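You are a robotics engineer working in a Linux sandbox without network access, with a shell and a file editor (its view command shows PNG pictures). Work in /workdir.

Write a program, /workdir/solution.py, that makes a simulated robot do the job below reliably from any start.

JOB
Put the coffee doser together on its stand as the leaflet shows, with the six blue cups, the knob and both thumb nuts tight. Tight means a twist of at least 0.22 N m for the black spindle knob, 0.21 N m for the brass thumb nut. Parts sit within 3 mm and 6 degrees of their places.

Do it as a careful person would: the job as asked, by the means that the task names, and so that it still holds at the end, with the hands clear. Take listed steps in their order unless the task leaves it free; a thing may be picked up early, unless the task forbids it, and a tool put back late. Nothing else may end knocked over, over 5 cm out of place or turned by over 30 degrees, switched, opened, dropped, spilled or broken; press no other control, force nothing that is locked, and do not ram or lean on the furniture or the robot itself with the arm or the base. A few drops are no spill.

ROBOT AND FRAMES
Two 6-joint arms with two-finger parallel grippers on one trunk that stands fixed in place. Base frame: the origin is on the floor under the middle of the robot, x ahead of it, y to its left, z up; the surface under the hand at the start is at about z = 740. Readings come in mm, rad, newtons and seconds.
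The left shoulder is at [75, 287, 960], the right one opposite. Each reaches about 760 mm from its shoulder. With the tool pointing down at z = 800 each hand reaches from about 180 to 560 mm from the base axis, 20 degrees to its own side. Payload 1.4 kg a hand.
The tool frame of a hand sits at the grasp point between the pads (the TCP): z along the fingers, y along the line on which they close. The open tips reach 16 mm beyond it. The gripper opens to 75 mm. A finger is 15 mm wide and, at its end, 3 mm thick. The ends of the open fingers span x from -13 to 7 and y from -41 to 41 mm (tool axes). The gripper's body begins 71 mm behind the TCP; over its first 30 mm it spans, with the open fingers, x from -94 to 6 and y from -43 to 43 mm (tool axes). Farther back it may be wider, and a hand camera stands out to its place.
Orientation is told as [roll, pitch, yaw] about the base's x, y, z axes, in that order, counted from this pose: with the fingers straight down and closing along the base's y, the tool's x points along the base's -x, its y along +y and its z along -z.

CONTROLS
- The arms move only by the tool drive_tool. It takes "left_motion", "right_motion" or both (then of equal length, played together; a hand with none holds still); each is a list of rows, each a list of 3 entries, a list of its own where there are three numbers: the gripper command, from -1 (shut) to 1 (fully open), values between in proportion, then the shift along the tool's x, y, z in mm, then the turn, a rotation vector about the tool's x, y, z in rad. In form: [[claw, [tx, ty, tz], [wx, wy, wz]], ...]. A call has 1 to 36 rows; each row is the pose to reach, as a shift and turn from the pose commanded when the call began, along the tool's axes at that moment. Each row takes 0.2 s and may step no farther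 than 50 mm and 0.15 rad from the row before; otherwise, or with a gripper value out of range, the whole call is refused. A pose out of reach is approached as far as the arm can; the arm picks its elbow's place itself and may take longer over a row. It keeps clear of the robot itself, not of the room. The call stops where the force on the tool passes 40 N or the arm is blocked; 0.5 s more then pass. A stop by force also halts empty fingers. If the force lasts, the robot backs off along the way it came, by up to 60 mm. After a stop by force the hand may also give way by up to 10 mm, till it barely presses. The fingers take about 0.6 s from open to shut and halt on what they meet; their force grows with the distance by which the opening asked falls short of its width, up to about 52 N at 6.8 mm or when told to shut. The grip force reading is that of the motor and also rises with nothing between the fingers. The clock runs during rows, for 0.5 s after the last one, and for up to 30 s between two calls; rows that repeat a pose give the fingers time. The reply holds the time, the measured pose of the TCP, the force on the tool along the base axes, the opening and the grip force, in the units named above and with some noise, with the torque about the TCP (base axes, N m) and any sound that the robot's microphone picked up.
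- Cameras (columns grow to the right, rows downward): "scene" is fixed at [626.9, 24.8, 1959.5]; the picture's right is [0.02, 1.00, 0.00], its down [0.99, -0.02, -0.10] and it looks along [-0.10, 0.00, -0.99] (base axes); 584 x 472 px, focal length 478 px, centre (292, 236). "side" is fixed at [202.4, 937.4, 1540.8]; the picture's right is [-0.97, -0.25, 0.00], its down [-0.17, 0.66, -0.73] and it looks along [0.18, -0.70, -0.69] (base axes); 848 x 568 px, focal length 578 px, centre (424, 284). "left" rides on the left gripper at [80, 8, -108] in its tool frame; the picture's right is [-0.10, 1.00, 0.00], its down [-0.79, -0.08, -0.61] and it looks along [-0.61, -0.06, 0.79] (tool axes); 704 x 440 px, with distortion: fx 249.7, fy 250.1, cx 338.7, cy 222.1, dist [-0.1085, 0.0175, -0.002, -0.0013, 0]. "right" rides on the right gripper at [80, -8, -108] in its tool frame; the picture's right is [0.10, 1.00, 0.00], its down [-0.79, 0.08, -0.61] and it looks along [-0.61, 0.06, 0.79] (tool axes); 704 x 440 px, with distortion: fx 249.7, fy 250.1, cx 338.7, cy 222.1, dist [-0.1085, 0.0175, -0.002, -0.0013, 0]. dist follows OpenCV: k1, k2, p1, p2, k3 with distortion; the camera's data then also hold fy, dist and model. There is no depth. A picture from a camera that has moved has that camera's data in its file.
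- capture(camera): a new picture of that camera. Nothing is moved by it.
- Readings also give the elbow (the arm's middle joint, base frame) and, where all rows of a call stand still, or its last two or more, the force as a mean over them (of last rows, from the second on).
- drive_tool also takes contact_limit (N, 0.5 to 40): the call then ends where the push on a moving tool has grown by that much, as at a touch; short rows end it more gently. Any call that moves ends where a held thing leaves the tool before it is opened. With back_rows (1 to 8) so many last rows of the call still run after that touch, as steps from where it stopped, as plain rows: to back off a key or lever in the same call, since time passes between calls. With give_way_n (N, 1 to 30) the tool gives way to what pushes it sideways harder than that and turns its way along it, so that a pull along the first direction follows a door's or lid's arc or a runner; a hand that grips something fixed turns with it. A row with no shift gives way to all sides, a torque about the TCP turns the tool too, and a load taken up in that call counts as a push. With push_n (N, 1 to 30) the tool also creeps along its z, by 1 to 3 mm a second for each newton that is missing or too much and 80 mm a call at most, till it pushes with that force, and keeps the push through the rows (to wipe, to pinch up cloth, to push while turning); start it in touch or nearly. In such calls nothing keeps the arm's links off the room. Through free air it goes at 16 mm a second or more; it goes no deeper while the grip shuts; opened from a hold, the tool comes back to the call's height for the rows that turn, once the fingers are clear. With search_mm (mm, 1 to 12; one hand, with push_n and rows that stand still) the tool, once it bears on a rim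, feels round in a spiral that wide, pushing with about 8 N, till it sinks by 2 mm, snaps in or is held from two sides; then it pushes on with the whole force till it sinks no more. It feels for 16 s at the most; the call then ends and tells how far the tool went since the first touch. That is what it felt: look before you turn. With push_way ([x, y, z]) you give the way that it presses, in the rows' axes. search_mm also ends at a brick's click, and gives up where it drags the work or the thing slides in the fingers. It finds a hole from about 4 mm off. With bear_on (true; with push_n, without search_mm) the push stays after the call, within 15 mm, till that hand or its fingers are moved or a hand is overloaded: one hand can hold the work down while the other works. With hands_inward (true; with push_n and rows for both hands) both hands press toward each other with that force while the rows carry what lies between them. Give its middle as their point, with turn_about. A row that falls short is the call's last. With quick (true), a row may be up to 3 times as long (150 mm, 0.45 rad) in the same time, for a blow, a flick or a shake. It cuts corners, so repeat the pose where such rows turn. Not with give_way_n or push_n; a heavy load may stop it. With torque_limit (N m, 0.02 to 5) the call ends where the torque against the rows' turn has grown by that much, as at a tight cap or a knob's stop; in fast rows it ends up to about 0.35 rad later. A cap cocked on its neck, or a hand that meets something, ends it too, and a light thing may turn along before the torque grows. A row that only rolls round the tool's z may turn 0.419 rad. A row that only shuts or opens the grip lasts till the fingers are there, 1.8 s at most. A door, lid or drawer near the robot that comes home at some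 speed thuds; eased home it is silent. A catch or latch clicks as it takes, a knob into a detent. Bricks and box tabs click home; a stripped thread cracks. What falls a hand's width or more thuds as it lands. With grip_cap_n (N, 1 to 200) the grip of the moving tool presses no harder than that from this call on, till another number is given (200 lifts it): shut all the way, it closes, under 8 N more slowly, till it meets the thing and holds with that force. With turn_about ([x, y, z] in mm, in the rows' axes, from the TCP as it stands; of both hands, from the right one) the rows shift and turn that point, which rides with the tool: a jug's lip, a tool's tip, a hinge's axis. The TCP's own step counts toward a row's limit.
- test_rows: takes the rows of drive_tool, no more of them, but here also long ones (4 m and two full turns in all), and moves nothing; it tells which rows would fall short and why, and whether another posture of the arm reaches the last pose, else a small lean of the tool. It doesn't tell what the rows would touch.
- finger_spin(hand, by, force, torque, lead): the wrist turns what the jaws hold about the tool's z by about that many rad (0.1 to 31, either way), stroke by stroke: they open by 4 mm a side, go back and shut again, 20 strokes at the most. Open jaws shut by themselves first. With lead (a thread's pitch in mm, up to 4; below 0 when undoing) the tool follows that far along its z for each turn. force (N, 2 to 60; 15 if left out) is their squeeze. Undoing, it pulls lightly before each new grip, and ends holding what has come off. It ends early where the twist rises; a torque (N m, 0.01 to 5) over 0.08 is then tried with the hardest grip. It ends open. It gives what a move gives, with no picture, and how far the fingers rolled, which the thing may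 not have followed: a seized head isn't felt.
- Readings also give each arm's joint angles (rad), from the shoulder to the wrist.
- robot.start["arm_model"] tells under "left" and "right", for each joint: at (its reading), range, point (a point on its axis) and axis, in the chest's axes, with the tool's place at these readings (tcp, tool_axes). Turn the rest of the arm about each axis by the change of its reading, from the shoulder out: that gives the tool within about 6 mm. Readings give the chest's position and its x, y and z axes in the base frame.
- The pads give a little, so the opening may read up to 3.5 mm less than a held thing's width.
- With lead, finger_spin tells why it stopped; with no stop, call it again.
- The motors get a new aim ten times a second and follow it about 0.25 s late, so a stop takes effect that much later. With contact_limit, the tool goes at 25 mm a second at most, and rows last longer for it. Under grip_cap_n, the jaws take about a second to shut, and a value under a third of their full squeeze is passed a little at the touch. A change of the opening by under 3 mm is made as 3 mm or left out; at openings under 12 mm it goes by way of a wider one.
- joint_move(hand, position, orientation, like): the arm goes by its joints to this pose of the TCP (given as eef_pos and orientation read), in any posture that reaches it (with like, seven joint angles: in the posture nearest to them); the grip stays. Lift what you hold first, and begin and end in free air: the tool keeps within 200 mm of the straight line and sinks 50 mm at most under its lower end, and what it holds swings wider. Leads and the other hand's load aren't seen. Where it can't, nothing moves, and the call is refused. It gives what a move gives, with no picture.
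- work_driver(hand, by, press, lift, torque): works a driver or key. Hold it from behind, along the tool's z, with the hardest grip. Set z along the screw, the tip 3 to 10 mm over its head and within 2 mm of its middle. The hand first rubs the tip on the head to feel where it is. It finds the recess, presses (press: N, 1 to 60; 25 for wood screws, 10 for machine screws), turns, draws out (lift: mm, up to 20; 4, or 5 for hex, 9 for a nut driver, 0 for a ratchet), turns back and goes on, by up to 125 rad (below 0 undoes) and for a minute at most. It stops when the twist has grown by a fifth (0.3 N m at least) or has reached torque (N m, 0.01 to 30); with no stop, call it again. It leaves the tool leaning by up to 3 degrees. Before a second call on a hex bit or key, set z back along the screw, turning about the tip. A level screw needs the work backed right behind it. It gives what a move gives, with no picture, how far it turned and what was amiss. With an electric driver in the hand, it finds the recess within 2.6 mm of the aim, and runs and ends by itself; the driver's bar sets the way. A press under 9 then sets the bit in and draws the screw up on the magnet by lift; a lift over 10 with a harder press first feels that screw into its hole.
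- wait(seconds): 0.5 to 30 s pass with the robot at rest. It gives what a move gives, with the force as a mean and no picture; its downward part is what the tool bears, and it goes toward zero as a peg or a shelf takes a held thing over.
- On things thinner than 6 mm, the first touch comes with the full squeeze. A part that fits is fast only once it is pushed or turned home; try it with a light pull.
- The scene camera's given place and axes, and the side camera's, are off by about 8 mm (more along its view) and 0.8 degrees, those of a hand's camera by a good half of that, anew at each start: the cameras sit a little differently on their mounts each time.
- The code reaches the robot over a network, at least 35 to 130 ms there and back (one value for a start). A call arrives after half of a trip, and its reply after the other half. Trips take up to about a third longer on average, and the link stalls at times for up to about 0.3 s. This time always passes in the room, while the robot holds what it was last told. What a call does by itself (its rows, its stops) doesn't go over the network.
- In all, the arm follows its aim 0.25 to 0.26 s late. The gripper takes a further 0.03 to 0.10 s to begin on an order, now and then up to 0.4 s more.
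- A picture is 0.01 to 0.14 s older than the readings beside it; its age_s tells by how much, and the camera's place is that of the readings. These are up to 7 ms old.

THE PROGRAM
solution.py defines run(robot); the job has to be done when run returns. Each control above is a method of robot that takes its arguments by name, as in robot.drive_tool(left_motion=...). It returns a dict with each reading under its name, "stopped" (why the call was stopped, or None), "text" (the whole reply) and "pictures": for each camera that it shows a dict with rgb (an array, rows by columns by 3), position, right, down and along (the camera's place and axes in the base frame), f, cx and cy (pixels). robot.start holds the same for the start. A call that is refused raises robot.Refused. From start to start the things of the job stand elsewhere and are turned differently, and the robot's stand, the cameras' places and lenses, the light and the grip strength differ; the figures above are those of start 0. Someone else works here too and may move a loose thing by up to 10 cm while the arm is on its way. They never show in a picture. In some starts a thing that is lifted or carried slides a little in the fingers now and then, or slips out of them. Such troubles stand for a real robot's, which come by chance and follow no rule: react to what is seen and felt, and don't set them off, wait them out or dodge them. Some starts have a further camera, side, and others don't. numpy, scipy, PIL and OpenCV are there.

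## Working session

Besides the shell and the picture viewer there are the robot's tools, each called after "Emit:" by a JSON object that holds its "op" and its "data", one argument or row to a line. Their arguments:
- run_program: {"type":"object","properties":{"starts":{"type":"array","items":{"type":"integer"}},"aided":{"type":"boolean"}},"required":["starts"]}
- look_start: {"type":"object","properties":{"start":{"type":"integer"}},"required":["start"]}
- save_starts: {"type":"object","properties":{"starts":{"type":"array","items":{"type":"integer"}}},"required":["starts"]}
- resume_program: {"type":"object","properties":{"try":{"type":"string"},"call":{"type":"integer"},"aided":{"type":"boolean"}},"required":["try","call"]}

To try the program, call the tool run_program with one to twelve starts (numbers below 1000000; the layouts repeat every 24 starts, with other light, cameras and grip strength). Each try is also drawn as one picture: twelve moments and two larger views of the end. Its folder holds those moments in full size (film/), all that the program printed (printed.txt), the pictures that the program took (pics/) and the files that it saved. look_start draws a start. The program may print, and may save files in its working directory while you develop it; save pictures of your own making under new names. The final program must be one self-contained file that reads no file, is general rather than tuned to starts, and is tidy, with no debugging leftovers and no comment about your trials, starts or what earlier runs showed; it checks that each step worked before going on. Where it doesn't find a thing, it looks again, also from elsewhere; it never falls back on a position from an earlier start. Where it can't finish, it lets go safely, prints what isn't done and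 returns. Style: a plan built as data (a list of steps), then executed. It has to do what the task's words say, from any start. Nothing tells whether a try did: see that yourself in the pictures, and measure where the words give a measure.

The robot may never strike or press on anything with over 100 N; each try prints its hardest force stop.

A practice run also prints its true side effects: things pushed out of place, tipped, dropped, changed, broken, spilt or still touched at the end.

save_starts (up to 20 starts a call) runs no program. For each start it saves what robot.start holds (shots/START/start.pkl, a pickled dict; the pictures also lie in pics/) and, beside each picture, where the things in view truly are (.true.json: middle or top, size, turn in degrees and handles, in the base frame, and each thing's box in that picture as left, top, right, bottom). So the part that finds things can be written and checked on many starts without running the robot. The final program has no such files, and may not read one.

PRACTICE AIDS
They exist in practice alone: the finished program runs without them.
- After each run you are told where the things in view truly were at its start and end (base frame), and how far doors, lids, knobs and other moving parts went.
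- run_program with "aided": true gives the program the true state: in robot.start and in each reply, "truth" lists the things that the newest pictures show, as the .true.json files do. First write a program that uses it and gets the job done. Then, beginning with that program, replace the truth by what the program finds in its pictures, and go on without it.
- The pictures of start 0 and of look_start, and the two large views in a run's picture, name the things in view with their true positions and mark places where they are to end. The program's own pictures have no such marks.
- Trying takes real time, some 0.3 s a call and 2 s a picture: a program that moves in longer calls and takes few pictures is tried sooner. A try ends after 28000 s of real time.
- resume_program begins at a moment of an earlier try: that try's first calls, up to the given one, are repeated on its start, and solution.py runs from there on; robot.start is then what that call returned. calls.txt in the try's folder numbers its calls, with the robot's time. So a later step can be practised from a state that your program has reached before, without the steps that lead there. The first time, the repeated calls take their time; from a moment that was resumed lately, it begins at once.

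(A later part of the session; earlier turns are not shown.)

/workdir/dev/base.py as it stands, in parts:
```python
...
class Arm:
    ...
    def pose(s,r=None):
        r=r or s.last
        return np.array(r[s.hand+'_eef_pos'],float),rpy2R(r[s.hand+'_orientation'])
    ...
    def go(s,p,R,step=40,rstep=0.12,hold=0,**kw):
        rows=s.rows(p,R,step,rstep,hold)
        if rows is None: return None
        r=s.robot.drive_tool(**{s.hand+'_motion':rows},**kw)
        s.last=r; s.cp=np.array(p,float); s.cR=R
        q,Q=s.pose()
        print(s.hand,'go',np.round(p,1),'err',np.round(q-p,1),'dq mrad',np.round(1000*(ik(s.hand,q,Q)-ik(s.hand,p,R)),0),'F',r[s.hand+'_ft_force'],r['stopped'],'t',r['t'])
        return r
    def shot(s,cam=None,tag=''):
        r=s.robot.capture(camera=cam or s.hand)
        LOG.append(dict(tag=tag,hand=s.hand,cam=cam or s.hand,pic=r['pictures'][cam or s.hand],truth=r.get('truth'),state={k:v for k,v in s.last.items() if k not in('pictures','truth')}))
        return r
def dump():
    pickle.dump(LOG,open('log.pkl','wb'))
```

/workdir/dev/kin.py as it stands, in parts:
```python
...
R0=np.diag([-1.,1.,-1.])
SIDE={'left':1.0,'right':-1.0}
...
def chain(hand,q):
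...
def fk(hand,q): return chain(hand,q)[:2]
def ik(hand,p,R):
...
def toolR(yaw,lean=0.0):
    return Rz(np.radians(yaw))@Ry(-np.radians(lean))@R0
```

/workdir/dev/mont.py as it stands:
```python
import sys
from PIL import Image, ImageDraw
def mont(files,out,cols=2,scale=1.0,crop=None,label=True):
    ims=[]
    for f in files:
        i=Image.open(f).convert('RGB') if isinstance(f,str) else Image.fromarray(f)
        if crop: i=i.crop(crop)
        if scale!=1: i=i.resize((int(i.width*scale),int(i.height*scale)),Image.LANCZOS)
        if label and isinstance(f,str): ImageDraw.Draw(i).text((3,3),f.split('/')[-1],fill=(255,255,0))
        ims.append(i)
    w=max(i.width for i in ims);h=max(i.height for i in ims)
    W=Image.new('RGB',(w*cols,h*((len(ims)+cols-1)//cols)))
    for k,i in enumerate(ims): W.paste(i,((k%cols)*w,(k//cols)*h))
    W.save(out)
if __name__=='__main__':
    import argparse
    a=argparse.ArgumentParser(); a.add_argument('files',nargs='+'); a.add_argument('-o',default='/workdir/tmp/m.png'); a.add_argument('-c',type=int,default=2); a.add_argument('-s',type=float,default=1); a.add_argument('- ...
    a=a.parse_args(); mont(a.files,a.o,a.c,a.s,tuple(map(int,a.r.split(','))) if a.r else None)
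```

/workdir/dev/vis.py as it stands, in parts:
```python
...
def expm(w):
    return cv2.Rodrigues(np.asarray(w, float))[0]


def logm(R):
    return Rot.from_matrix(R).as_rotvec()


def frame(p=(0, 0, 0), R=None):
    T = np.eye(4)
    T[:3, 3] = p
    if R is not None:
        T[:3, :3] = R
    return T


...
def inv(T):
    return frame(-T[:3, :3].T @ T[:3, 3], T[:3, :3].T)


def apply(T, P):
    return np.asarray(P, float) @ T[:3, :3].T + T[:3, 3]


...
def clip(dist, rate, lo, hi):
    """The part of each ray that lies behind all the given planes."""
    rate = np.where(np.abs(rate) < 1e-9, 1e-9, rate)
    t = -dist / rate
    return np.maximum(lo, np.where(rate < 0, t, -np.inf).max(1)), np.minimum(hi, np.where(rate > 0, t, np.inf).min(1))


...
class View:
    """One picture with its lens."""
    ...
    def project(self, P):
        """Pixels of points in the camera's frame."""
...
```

View /workdir/tmp/m.png

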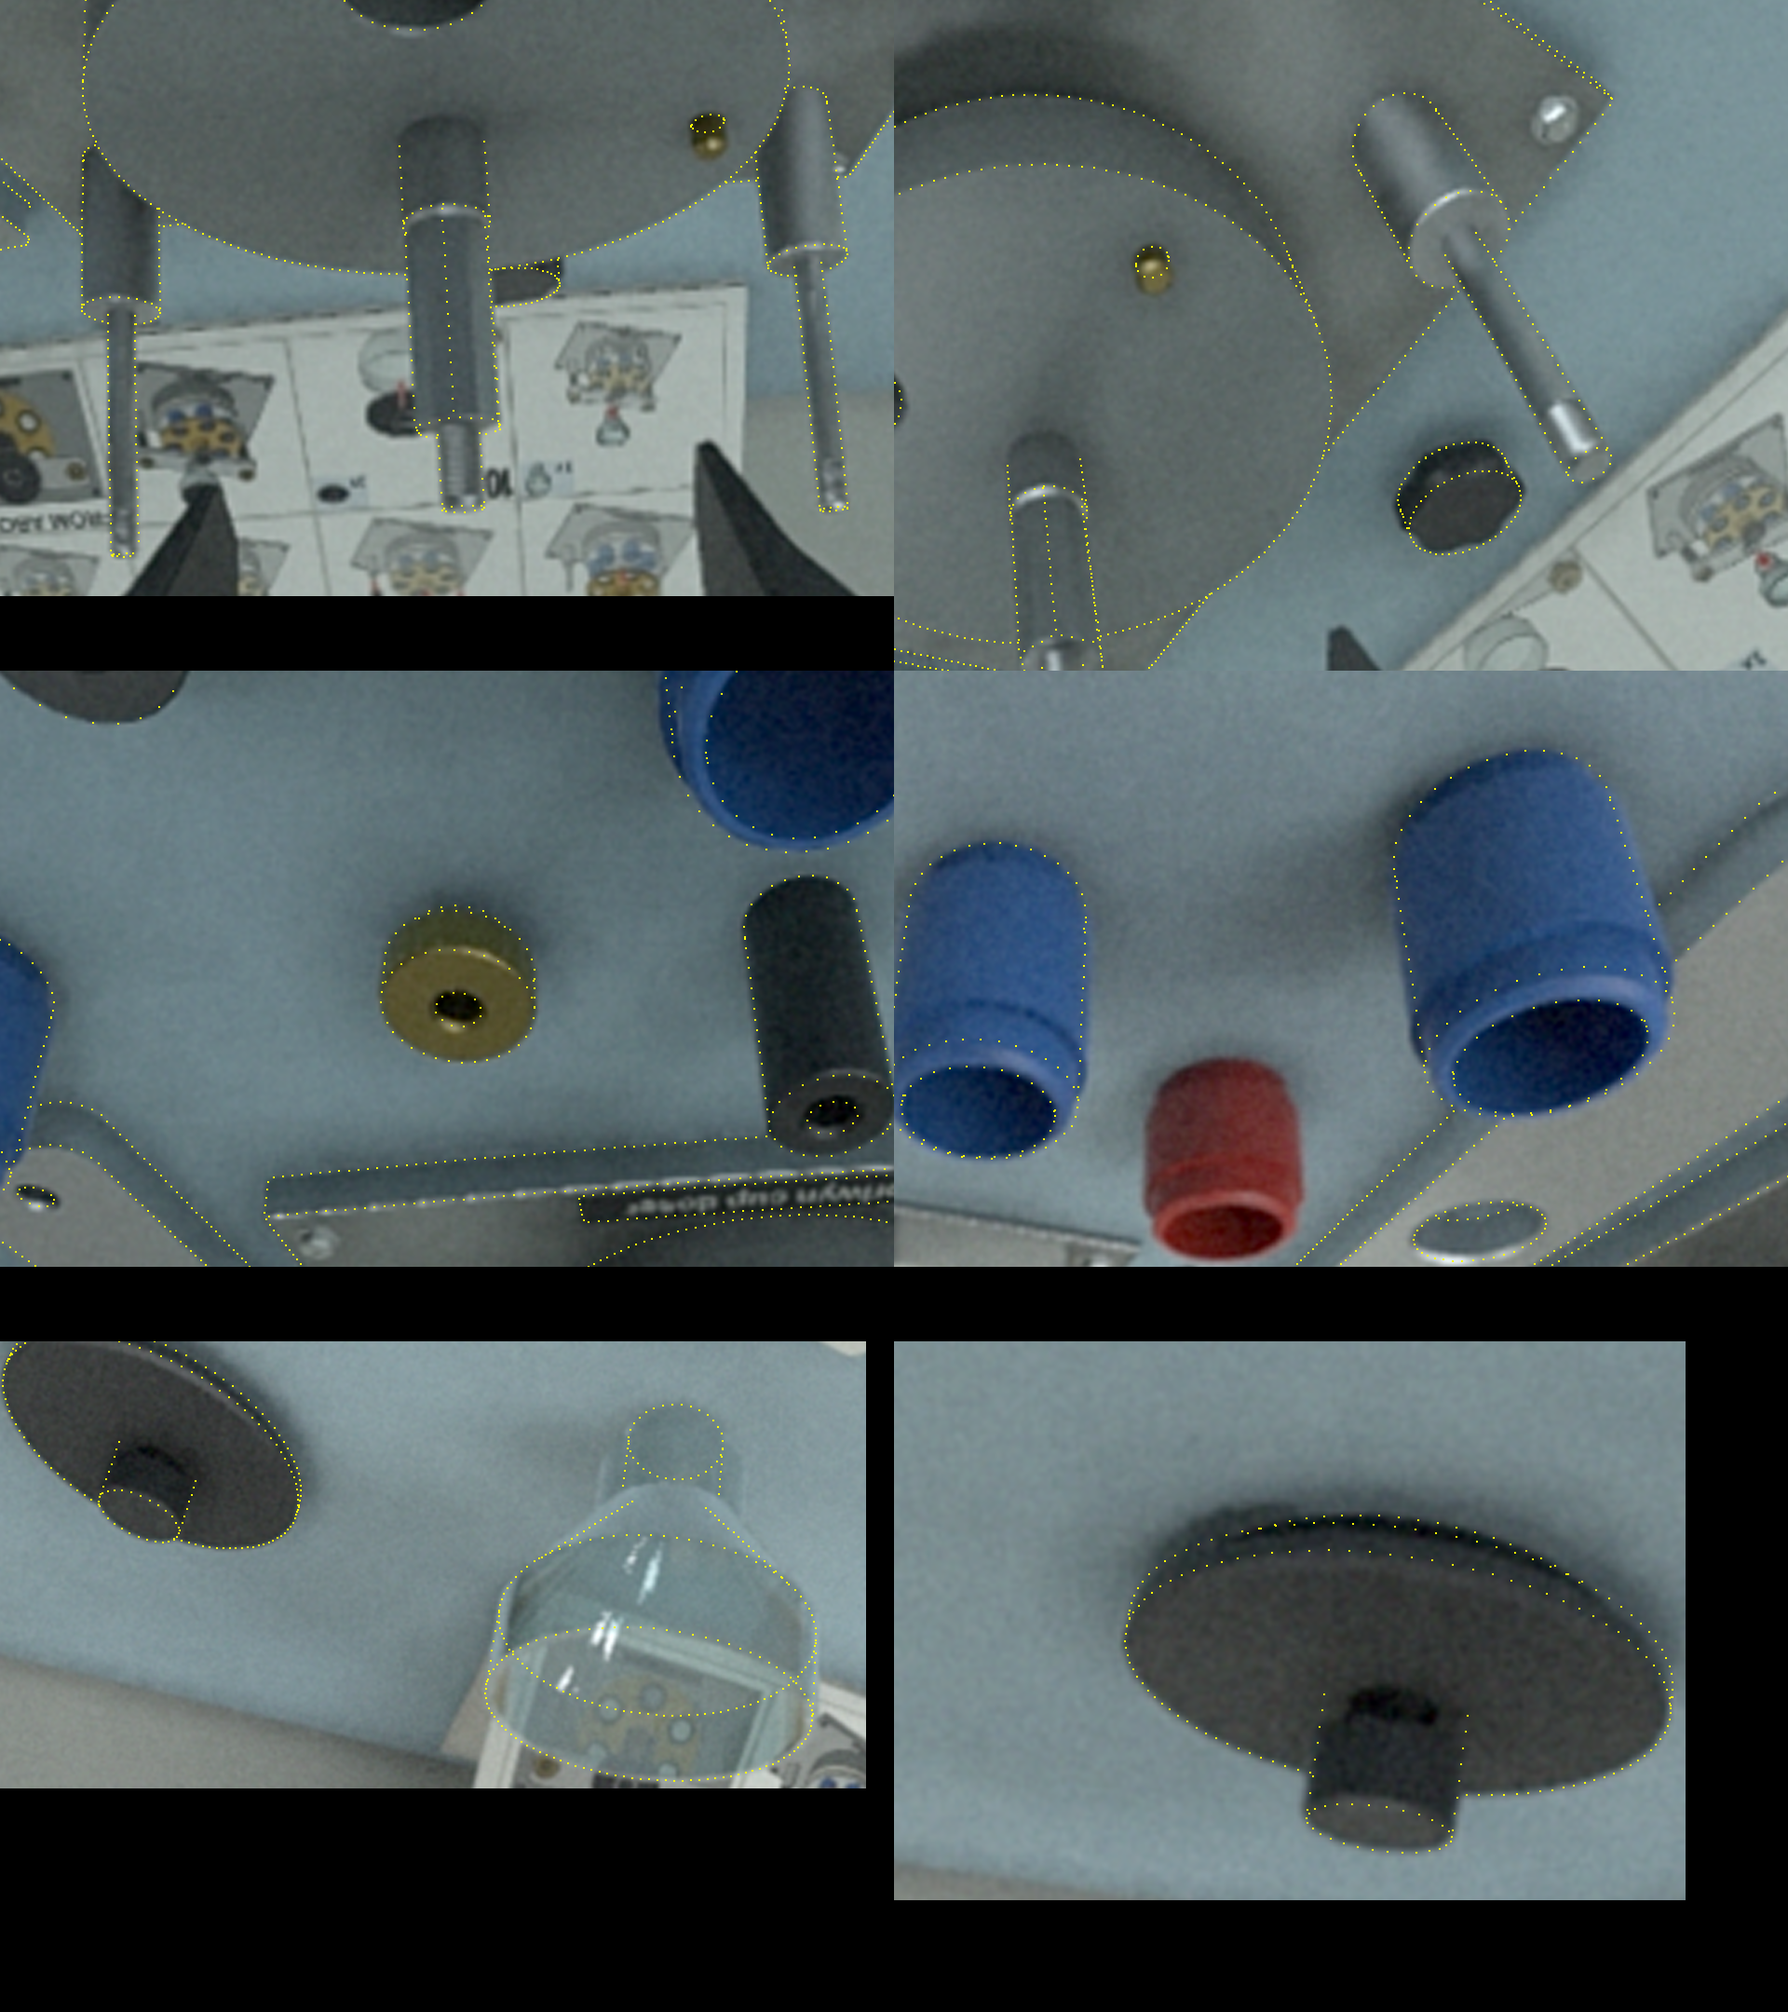

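```bash
cd /workdir
cat > tmp/c1.py <<'EOF'
import sys;sys.path.insert(0,'dev')
from ba import *
from kin import *
from scipy.optimize import least_squares
np.set_printoptions(precision=2,suppress=True,linewidth=170)
L=pickle.load(open('runs/004_start0/log.pkl','rb'))
poses,objs,dim=pickle.load(open('tmp/ba2.pkl','rb'))
def rpy2R(o): return Rot.from_euler('xyz',o).as_matrix()@R0
for hand in SIDE:
    D=[]
    for i,T in poses:
        l=L[i]
        if l['cam']!=hand or i in(31,30,9): continue
        st=l['state'];Tt=frame(st[hand+'_eef_pos'],rpy2R(st[hand+'_orientation']))
        G=View(l['pic']).given
        D.append((i,ik(hand,Tt[:3,3],Tt[:3,:3]),T,inv(Tt)@G))
    M=D[0][3]; print(hand,np.round(M,4).tolist(), np.std([d[3][:3,3] for d in D],0))
    def tau(q):
        p,R,P,A=chain(hand,q)
        coms=[(P[1]+P[2])/2,(P[2]+P[3])/2,(P[3]+P[4])/2,P[4]+R[:,2]*50+R[:,0]*10];ms=[1.5,1.0,0.7,0.9];first=[1,2,3,5]
        t=np.zeros(6)
        for c,m,f in zip(coms,ms,first):
            for j in range(f+1): t[j]+=A[j]@np.cross(c-P[j],[0,0,-9.81*m])/1000
        return t
    def pred(x,q,mode):
        dq=x[:6].copy()
        if mode>0: dq+=x[12:18]*tau(q)
        if mode>1: dq+=x[18:24]*(q-np.array([0,.7,1.2,1,1.57,0]))
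        p,R=fk(hand,q+dq); T=frame(p,R)@M@frame(x[6:9],expm(x[9:12]))
        if mode>2: T=frame(x[24:27],expm(x[27:30]))@frame([-60,-300*SIDE[hand],-960])@T;T=frame([60,300*SIDE[hand],960])@T
        return T
    for mode in(0,1,2,3):
        def res(x,pr=True):
            o=[]
            for i,q,T,_ in D:
                P=pred(x,q,mode); o.append(np.r_[P[:3,3]-T[:3,3],logm(P[:3,:3]@T[:3,:3].T)*200])
            o=np.array(o)
            return np.r_[o.ravel(),0.5*x/np.r_[[.04]*6,[3]*3,[.006]*3,[.01]*6,[.01]*6,[2]*3,[.005]*3]] if pr else o
        x=least_squares(res,np.zeros(30)).x
        o=res(x,False)
        print(mode,'rms',np.sqrt((o**2).mean(0)),'off',x[:6]*1e3,'mount',x[6:9],x[9:12]*1e3,'sag',x[12:18]*1e3,'gain',x[18:24]*1e3,x[24:27],x[27:]*1e3)
EOF
python3 tmp/c1.py
```

```text
left [[-0.0974, -0.7867, -0.6096, 79.4725], [0.9952, -0.0774, -0.0592, 7.3868], [-0.0006, -0.6125, 0.7905, -107.3006], [0.0, 0.0, 0.0, 1.0]] [0.23 0.31 0.18]
0 rms [1.8  2.23 2.2  1.18 0.92 0.57] off [  9.72 -31.88  44.22 -59.06  24.54  13.8 ] mount [ 2.16 -1.87 -6.11] [-5.99  2.37 -0.04] sag [0. 0. 0. 0. 0. 0.] gain [0. 0. 0. 0. 0. 0.] [0. 0. 0.] [0. 0. 0.]
1 rms [1.6  2.28 1.37 1.06 0.98 0.56] off [  9.55 -62.71  46.   -55.95  23.79  13.48] mount [ 2.02 -3.6  -4.77] [-4.97  3.09  0.61] sag [ 0.    2.75 -1.07 15.61 12.7   0.29] gain [0. 0. 0. 0. 0. 0.] [0. 0. 0.] [0. 0. 0.]
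2 rms [0.83 1.11 1.1  1.02 1.03 1.39] off [  7.57 -16.    66.36 -56.5   23.57  13.2 ] mount [ 1.83 -2.7  -3.54] [-8.46  3.25  0.89] sag [-0.   -2.02 -2.79 10.69  6.06  0.27] gain [ 15.84  27.72 -13.13  -8.15  -0.69   3.28] [0. 0. 0.] [0. 0. 0.]
3 rms [0.34 0.59 0.19 0.31 0.33 0.41] off [  5.63   1.01  15.82 -56.2   20.31  10.7 ] mount [ 2.69 -0.28 -3.36] [ 1.33  1.8  -0.65] sag [-0.    0.51 -0.64  5.88  3.03 -0.01] gain [-2.95  3.58 -2.46 -5.4  -3.05 -2.12] [-10.36  -0.8   -0.25] [  2.01 -18.85  -0.09]
right [[0.0963, -0.7871, -0.6092, 80.7835], [0.9954, 0.0754, 0.0599, -8.4195], [-0.0012, -0.6122, 0.7907, -108.9277], [0.0, 0.0, 0.0, 1.0]] [0.25 0.44 0.2 ]
0 rms [0.99 1.99 0.88 0.5  0.25 0.48] off [  4.51  21.12 -24.62  27.6   10.61 -73.71] mount [-1.85  1.1   4.15] [11.59  1.86  0.47] sag [0. 0. 0. 0. 0. 0.] gain [0. 0. 0. 0. 0. 0.] [0. 0. 0.] [0. 0. 0.]
1 rms [1.05 1.97 0.72 0.46 0.36 0.48] off [  5.    32.62 -33.71  29.22  10.79 -73.28] mount [-2.05  0.78  3.98] [10.15  1.73  0.51] sag [ 0.   -0.89  0.99  2.95  0.02 -0.06] gain [0. 0. 0. 0. 0. 0.] [0. 0. 0.] [0. 0. 0.]
2 rms [0.27 0.58 0.6  0.38 0.39 0.63] off [ 16.22   2.31 -55.3   33.26  10.3  -75.42] mount [-1.07  1.62  6.5 ] [5.52 2.25 0.18] sag [-0.    1.33  6.13 -0.56 -1.13 -0.01] gain [-29.04  -8.23  11.55   0.87   1.29   8.77] [0. 0. 0.] [0. 0. 0.]
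3 rms [0.33 0.48 0.47 0.35 0.19 0.44] off [ 12.8   -1.34 -20.01  27.54   7.76 -73.46] mount [-0.76  1.53  5.73] [ 3.53  0.43 -1.36] sag [-0.    0.85  4.03 -0.75 -0.89  0.  ] gain [-19.59  -3.11   4.7   -1.03   0.06   5.89] [ 4.68  1.19 -0.99] [ 1.66 -5.76  0.2 ]
```

```bash
cd /workdir; sed -i "s/^        print(s.hand,'go'.*/        TR.append((s.hand,np.array(p,float),R,q,Q,r['t'],r[s.hand+'_ft_force'],r['stopped']))/; s/^LOG=\[\]/LOG=[];TR=[]/; s/pickle.dump(LOG,open('log.pkl','wb'))/pickle.dump(LOG,open('log.pkl','wb'));pickle.dump(TR,open('tr.pkl','wb'))/" dev/base.py
cat dev/kin.py dev/base.py > solution.py; cat >> solution.py <<'EOF'
def run(robot):
    L=Arm(robot,'left',robot.start); R=Arm(robot,'right',robot.start)
    R.go([330,-250,1000],toolR(0,10))
    L.go([450,130,960],toolR(0,15),hold=2)
    for c in (1,0.3,-0.3,-1):
        L.claw=c; L.go(L.cp,L.cR,hold=4); L.shot(tag='claw')
    L.claw=1;L.go(L.cp,L.cR,hold=4)
    R.go([380,-150,980],toolR(50,30))
    R.go([400,-60,1000],toolR(80,50),hold=2); R.shot()
    L.go([450,130,900],toolR(0,0),hold=2); R.shot()
    L.go([450,130,900],toolR(60,0),hold=2); R.shot()
    L.go([450,130,900],toolR(-60,0),hold=2); R.shot()
    L.go([450,130,900],toolR(0,20),hold=2); R.shot()
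    R.go([330,-250,1000],toolR(0,10))
    L.go([520,400,900],toolR(-20,50),hold=2); L.shot('side'); L.shot('scene')
    L.go([450,500,900],toolR(0,0),hold=2); L.shot('side')
    L.go([520,200,920],toolR(-10,25),hold=2)
    rs=np.random.RandomState(0)
    q0=ik('left',L.cp,L.cR); q=q0.copy()
    for k in range(70):
        q=q+rs.randn(6)*rs.choice([0.004,0.01,0.025])-0.1*(q-q0)
        L.go(*fk('left',q),hold=rs.choice([0,0,2]))
        if k%10==9:
            for j in range(2): L.go(L.cp,L.cR,hold=5)
    dump()
EOF
```

```text
(no output)
```

Emit:
{"op": "run_program", "data": {
  "starts": [0]
}}

```text
start 0: the program ran to its end; ended at 137 s after 113 calls; force stops 0; side effects: none; picture: runs/005_start0/film.png
truly, at the start (base frame, mm): white wear plate middle [558.0, 400.0, 751.0], turned -70.0 degrees; cup rotor middle [357.0, 356.0, 758.0], turned -76.0 degrees; blue dosing cup middle [296.0, 146.0, 762.0], turned -45.0 degrees; blue dosing cup middle [548.0, -260.0, 762.0], turned 94.0 degrees; blue dosing cup middle [447.0, -153.0, 762.0], turned 161.0 degrees; blue dosing cup middle [349.0, -3.0, 762.0], turned -54.0 degrees; blue dosing cup middle [411.0, -82.0, 762.0], turned 4.0 degrees; blue dosing cup middle [439.0, -346.0, 762.0], turned 157.0 degrees; gold top disc middle [513.0, 546.0, 752.0], turned -85.0 degrees; black spacer middle [360.0, 155.0, 762.0], turned 34.0 degrees; black spacer middle [275.0, 75.0, 762.0], turned -4.0 degrees; hopper bridge middle [502.0, -20.0, 746.0], turned 3.0 degrees; clear hopper middle [660.0, -123.0, 782.0], turned -93.0 degrees; hopper lid middle [725.0, -262.0, 755.0], turned -141.0 degrees; black spindle knob middle [667.0, 170.0, 751.0], turned -48.0 degrees; brass thumb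 nut middle [279.0, -23.0, 747.0], turned 128.0 degrees
truly, at the end (base frame, mm): white wear plate middle [558.0, 400.0, 751.0], turned -70.0 degrees; cup rotor middle [357.0, 356.0, 758.0], turned -76.0 degrees; blue dosing cup middle [296.0, 146.0, 762.0], turned -45.0 degrees; blue dosing cup middle [548.0, -260.0, 762.0], turned 94.0 degrees; blue dosing cup middle [447.0, -153.0, 762.0], turned 161.0 degrees; blue dosing cup middle [349.0, -3.0, 762.0], turned -54.0 degrees; blue dosing cup middle [411.0, -82.0, 762.0], turned 4.0 degrees; blue dosing cup middle [439.0, -346.0, 762.0], turned 157.0 degrees; gold top disc middle [513.0, 546.0, 752.0], turned -85.0 degrees; black spacer middle [360.0, 155.0, 762.0], turned 34.0 degrees; black spacer middle [275.0, 75.0, 762.0], turned -4.0 degrees; hopper bridge middle [502.0, -20.0, 746.0], turned 3.0 degrees; clear hopper middle [660.0, -123.0, 782.0], turned -93.0 degrees; hopper lid middle [725.0, -262.0, 755.0], turned -141.0 degrees; black spindle knob middle [667.0, 170.0, 751.0], turned -48.0 degrees; brass thumb nut middle [279.0, -23.0, 747.0], turned 128.0 degrees
```

```bash
cd /workdir; cat runs/005_start0/printed.txt | head -5; cat > tmp/f1.py <<'EOF'
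import sys;sys.path.insert(0,'dev')
from kin import *
import pickle
from mont import mont
np.set_printoptions(precision=1,suppress=True,linewidth=190)
TR=pickle.load(open('runs/005_start0/tr.pkl','rb'))[-85:]
C=np.array([ik(t[0],t[1],t[2]) for t in TR])*1e3;Q=np.array([ik(t[0],t[3],t[4]) for t in TR])*1e3
from PIL import Image,ImageDraw
im=Image.new('RGB',(1500,900),'white');d=ImageDraw.Draw(im)
for j in range(6):
    ox,oy=(j%3)*500+250,(j//3)*450+225
    d.line([ox-240,oy,ox+240,oy],fill='grey');d.line([ox,oy-220,ox,oy+220],fill='grey')
    for k in range(-40,41,10): d.line([ox+k*5,oy-4,ox+k*5,oy+4],fill='black');d.line([ox-4,oy+k*5,ox+4,oy+k*5],fill='black')
    for k in range(1,len(C)):
        x=C[k,j]-Q[k-1,j];y=Q[k,j]-Q[k-1,j]
        same=abs(C[k]-C[k-1]).max()<1e-6
        d.ellipse([ox+x*5-2,oy-y*5-2,ox+x*5+2,oy-y*5+2],fill='red' if same else 'blue')
im.save('tmp/m.png')
L=pickle.load(open('runs/005_start0/log.pkl','rb'))
g=lambda i:(255*(L[i]['pic']['rgb']/255.)**0.55).astype(np.uint8)
mont([np.ascontiguousarray(g(i)[::-1,::-1][40:400,130:620]) for i in (4,5,6,7)]+[g(9)[:300,200:690],g(11)[:360,200:690]],'tmp/m2.png',3,1.3)
print(len(L))
EOF
python3 tmp/f1.py
```

```text
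12
```

View /workdir/tmp/m.png

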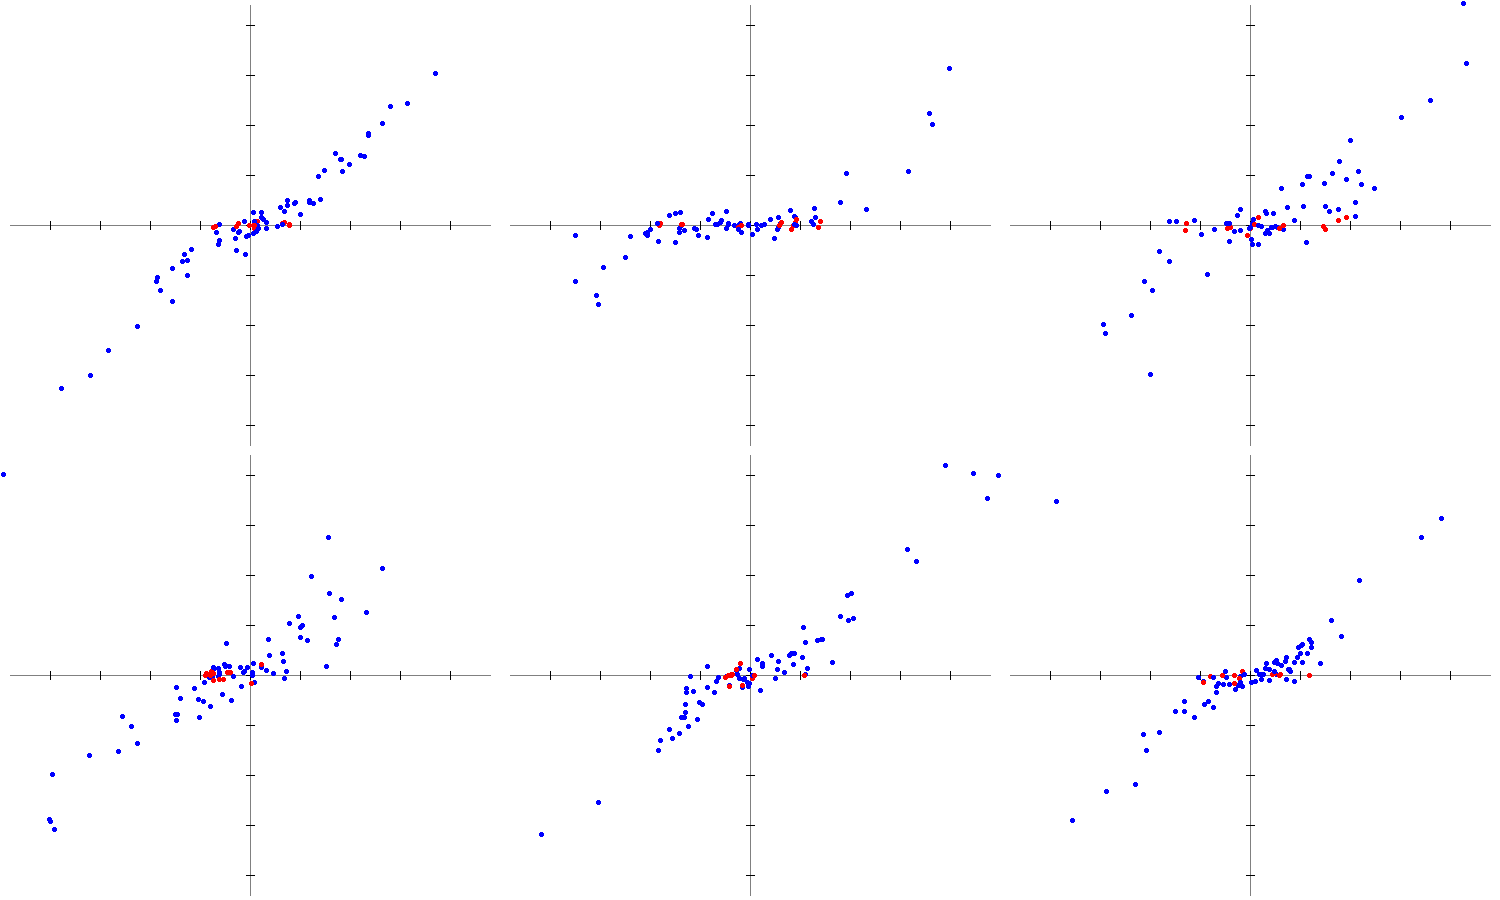

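View /workdir/tmp/m2.png

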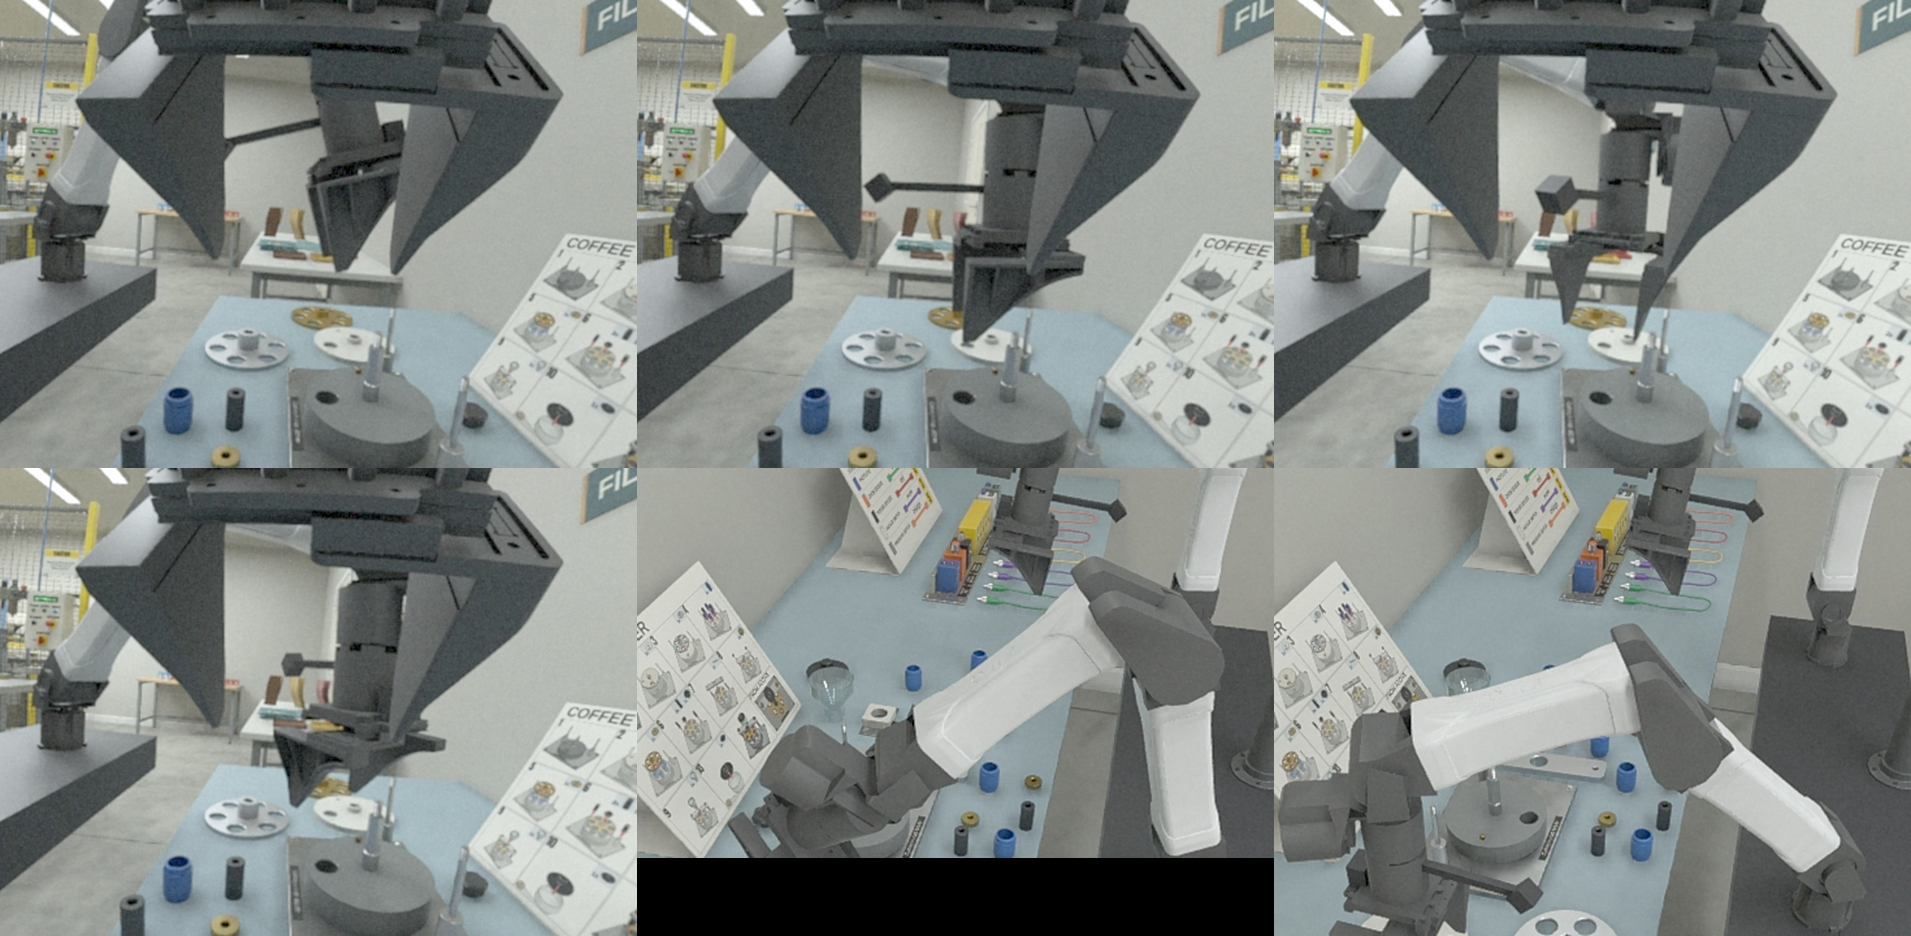

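```bash
cd /workdir; cat > tmp/g1.py <<'EOF'
import sys;sys.path.insert(0,'dev')
import pickle,numpy as np,cv2
from mont import mont
L=pickle.load(open('runs/005_start0/log.pkl','rb'))
print([L[i]['state']['left_finger_gap'] for i in range(4)])
def g(i,c,s):
    im=(255*np.clip(L[i]['pic']['rgb']/170.,0,1)**0.6).astype(np.uint8)[c[1]:c[3],c[0]:c[2]]
    im=cv2.resize(im,None,fx=s,fy=s,interpolation=cv2.INTER_CUBIC)
    for x in range(c[0],c[2],20):
        cv2.line(im,((x-c[0])*s+s//2,0),((x-c[0])*s+s//2,8),(255,255,0));cv2.putText(im,str(x),((x-c[0])*s,20),0,.35,(255,255,0))
        for y in range(c[1],c[3],20): im[(y-c[1])*s+s//2,(x-c[0])*s+s//2]=(255,0,0)
    for y in range(c[1],c[3],20): cv2.putText(im,str(y),(0,(y-c[1])*s+5),0,.35,(255,255,0))
    return im
mont([g(i,(140,160,540,400),4) for i in (0,3)],'tmp/m.png',1)
EOF
python3 tmp/g1.py
```

```text
[74.9, 49.1, 26.1, 0.0]
```

View /workdir/tmp/m.png

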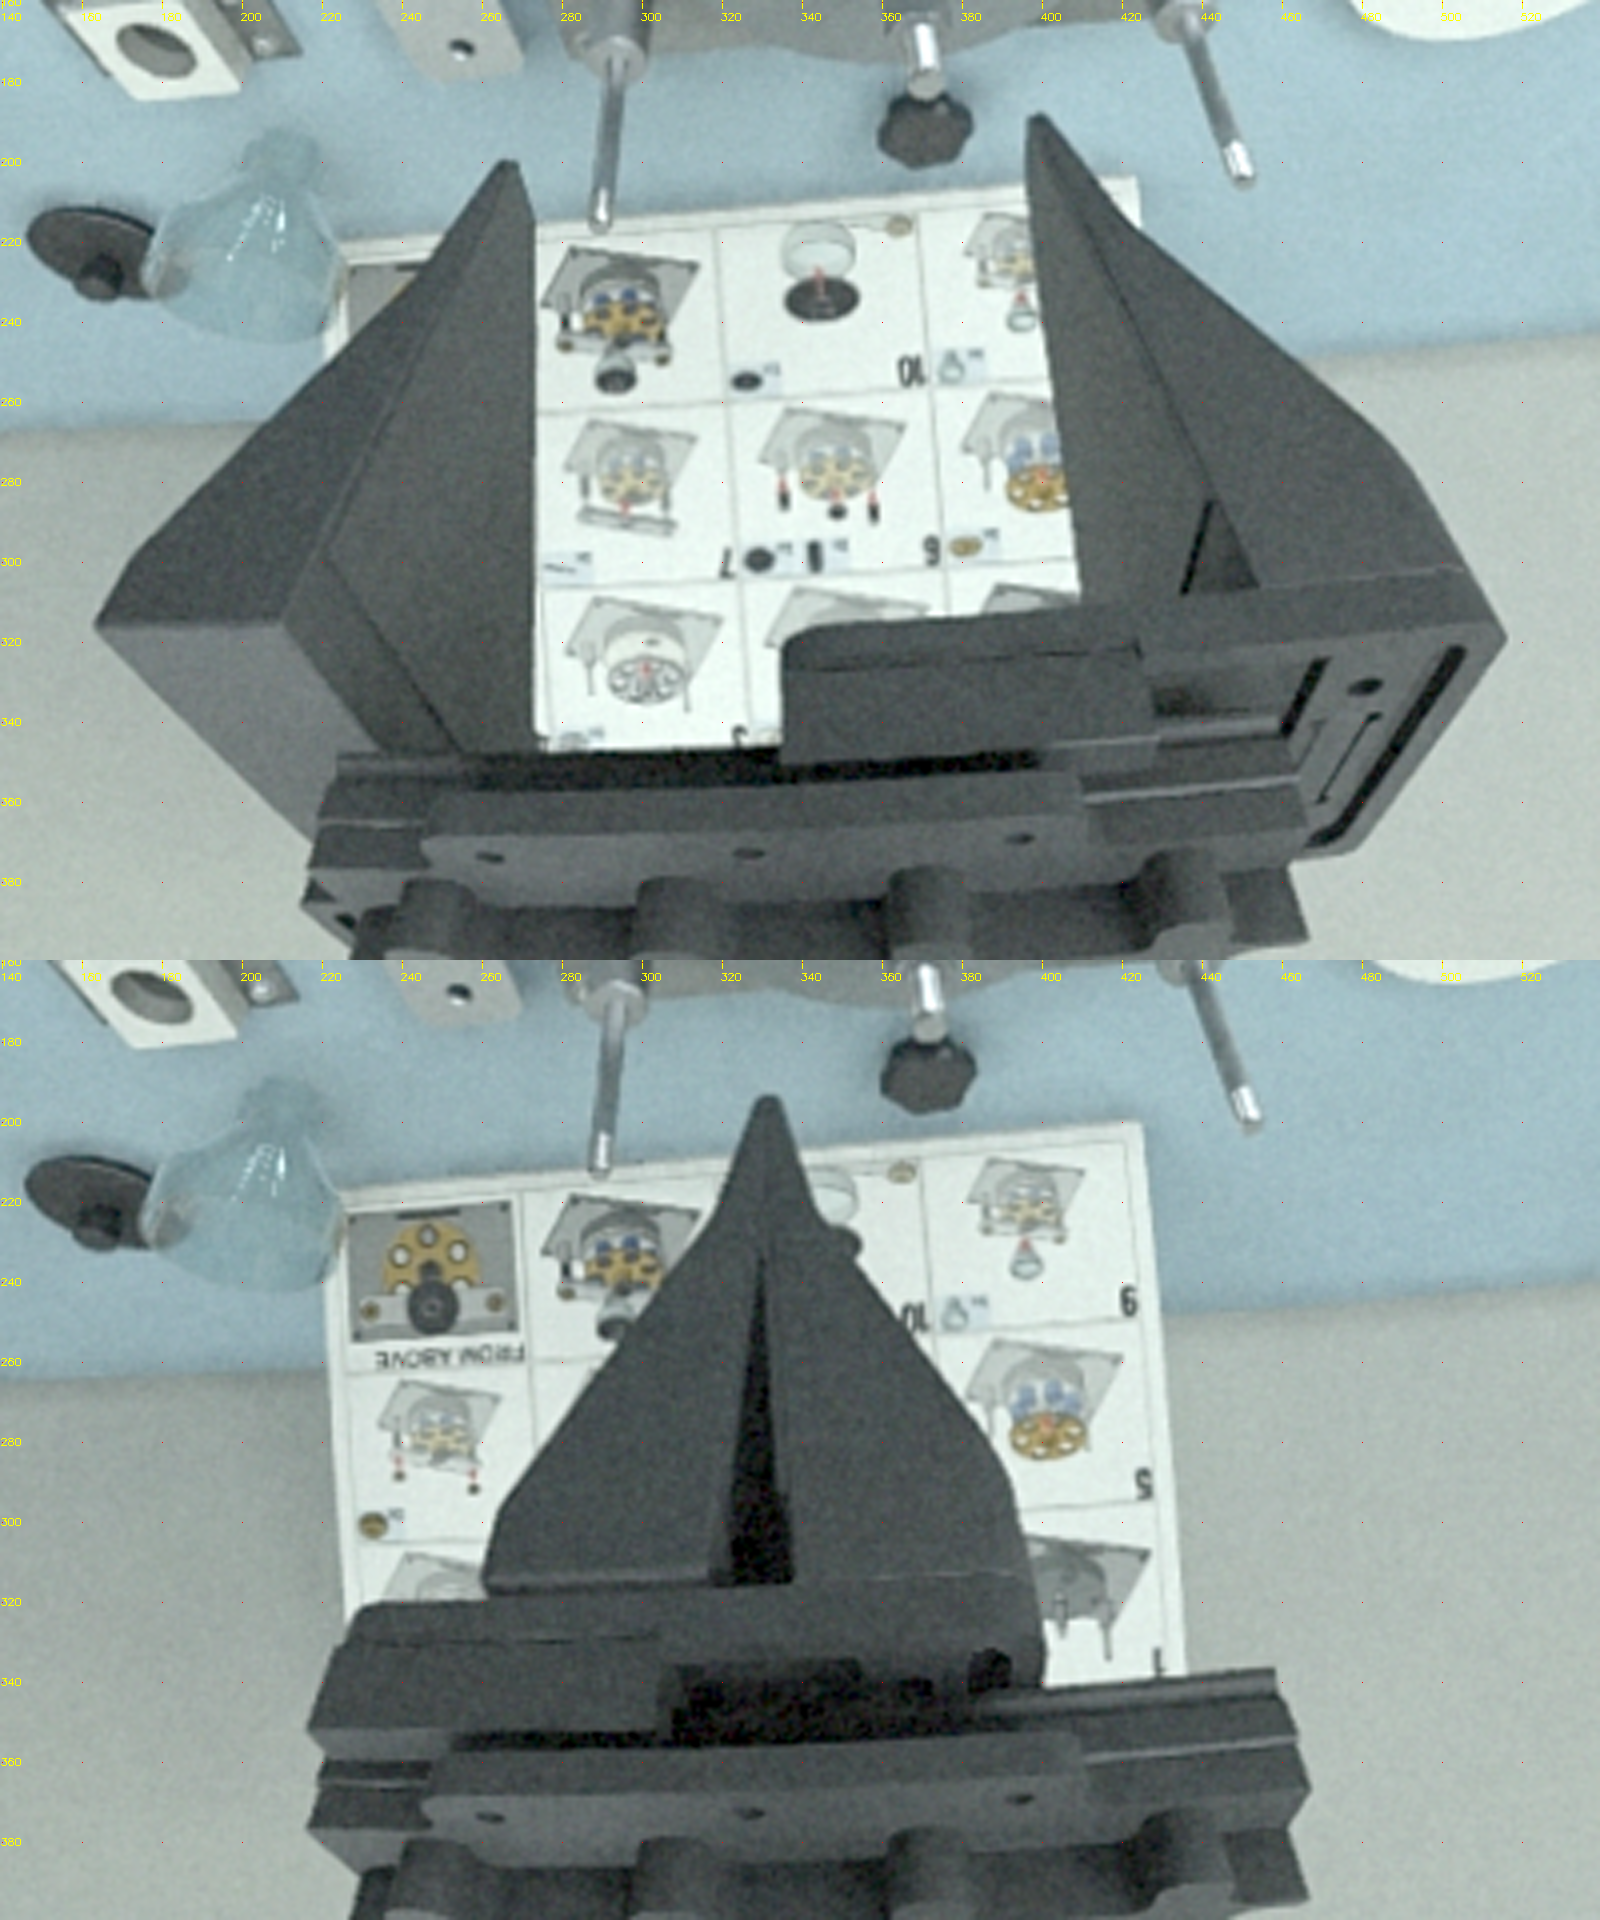

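```bash
cd /workdir; cat > tmp/g2.py <<'EOF'
import sys;sys.path.insert(0,'dev')
from ba import *
from kin import *
from mont import mont
from scipy.optimize import least_squares
np.set_printoptions(precision=2,suppress=True,linewidth=170)
def rpy2R(o): return Rot.from_euler('xyz',o).as_matrix()@R0
Ms={'left':[],'right':[]};V=[]
for s in range(24):
    d=pickle.load(open(f'shots/{s}/start.pkl','rb'))
    for h in SIDE:
        v=View(d['pictures'][h]); M=inv(frame(d[h+'_eef_pos'],rpy2R(d[h+'_orientation'])))@v.given
        Ms[h].append(M); v.hand=h; v.gap=d[h+'_finger_gap']; v.s=s; V.append(v)
    if s<4: print(d['pictures']['left']['f'],d['pictures']['left']['cx'],d['pictures']['left']['dist'],d['pictures']['right']['f'])
M0={}
for h in SIDE:
    a=np.array(Ms[h]); print(h,a[:,:3,3].mean(0),a[:,:3,3].std(0),a[:,:3,:3].std(0).max()); M0[h]=frame(a[:,:3,3].mean(0),Rot.from_matrix(a[:,:3,:3]).mean().as_matrix()); print(np.round(M0[h][:3],4).tolist())
L=pickle.load(open('runs/005_start0/log.pkl','rb'))
v=View(L[0]['pic']);Mi=inv(M0['left'])
for name,s,a,b in [('tip',-1,(266.5,199.5),(329.5,194)),('knee',-1,(241,232),(318,226)),('sh',-1,(173,298),(265,295)),('base',-1,(163.5,316),(260.5,316)),('inb',-1,(210,315),(318,315)),('tip',1,(399,188),(333,193.5)),('knee',1,(422,216),(344,224)),('sh',1,(488,272),(392,290)),('base',1,(506,302),(397,313))]:
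    r=least_squares(lambda p:np.r_[v.project(apply(Mi,p+[0,s*37.45,0]))-a,v.project(apply(Mi,p))-b],np.zeros(3)); print(name,r.x,r.fun)
for s,a in[(-1,(273,213)),(-1,(273,345)),(1,(396,200)),(1,(409,308))]:
    r=least_squares(lambda p:v.project(apply(Mi,np.array([p[0],s*37.45,p[1]])))-a,np.zeros(2)); print('inner',r.x)
pickle.dump(M0,open('tmp/M0.pkl','wb'))
EOF
python3 tmp/g2.py
```

```text
249.7 338.7 [-0.11  0.02 -0.   -0.    0.  ] 249.7
249.7 338.7 [-0.11  0.02 -0.   -0.    0.  ] 249.7
249.7 338.7 [-0.11  0.02 -0.   -0.    0.  ] 249.7
249.7 338.7 [-0.11  0.02 -0.   -0.    0.  ] 249.7
left [  79.7     7.76 -107.46] [0.52 0.53 0.15] 0.0010845212974312849
[[-0.0972, -0.7869, -0.6094, 79.6951], [0.9953, -0.0771, -0.0592, 7.7551], [-0.0004, -0.6123, 0.7906, -107.4615]]
right [  79.67   -7.93 -108.2 ] [1.57 0.97 1.48] 0.0013318716404905418
[[0.0974, -0.787, -0.6092, 79.6695], [0.9952, 0.0766, 0.0601, -7.9305], [-0.0006, -0.6121, 0.7908, -108.2037]]
tip [ 5.31 -4.78 16.12] [ 0.  0. -0. -0.]
knee [  8.66  -8.78 -17.11] [-0.01 -0.1   0.01  0.09]
sh [  7.5  -26.04 -53.58] [-0.   -0.18  0.01  0.16]
base [  7.11 -25.95 -61.64] [-0.    0.63 -0.02 -0.59]
inb [  8.8   -5.88 -62.79] [ 0.02  1.66 -0.08 -1.57]
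tip [ 6.35 -2.61 14.67] [ 0.    0.05 -0.   -0.05]
knee [  6.12   3.13 -13.07] [ 0.07  0.94 -0.07 -0.95]
sh [  2.28  20.33 -48.49] [ 0.48  4.8  -0.35 -4.75]
base [  4.64  19.95 -61.7 ] [ 0.04  0.37 -0.03 -0.36]
inner [1.28 7.43]
inner [-40.71 -48.96]
inner [-14.2   33.71]
inner [-55.42 -22.55]
```

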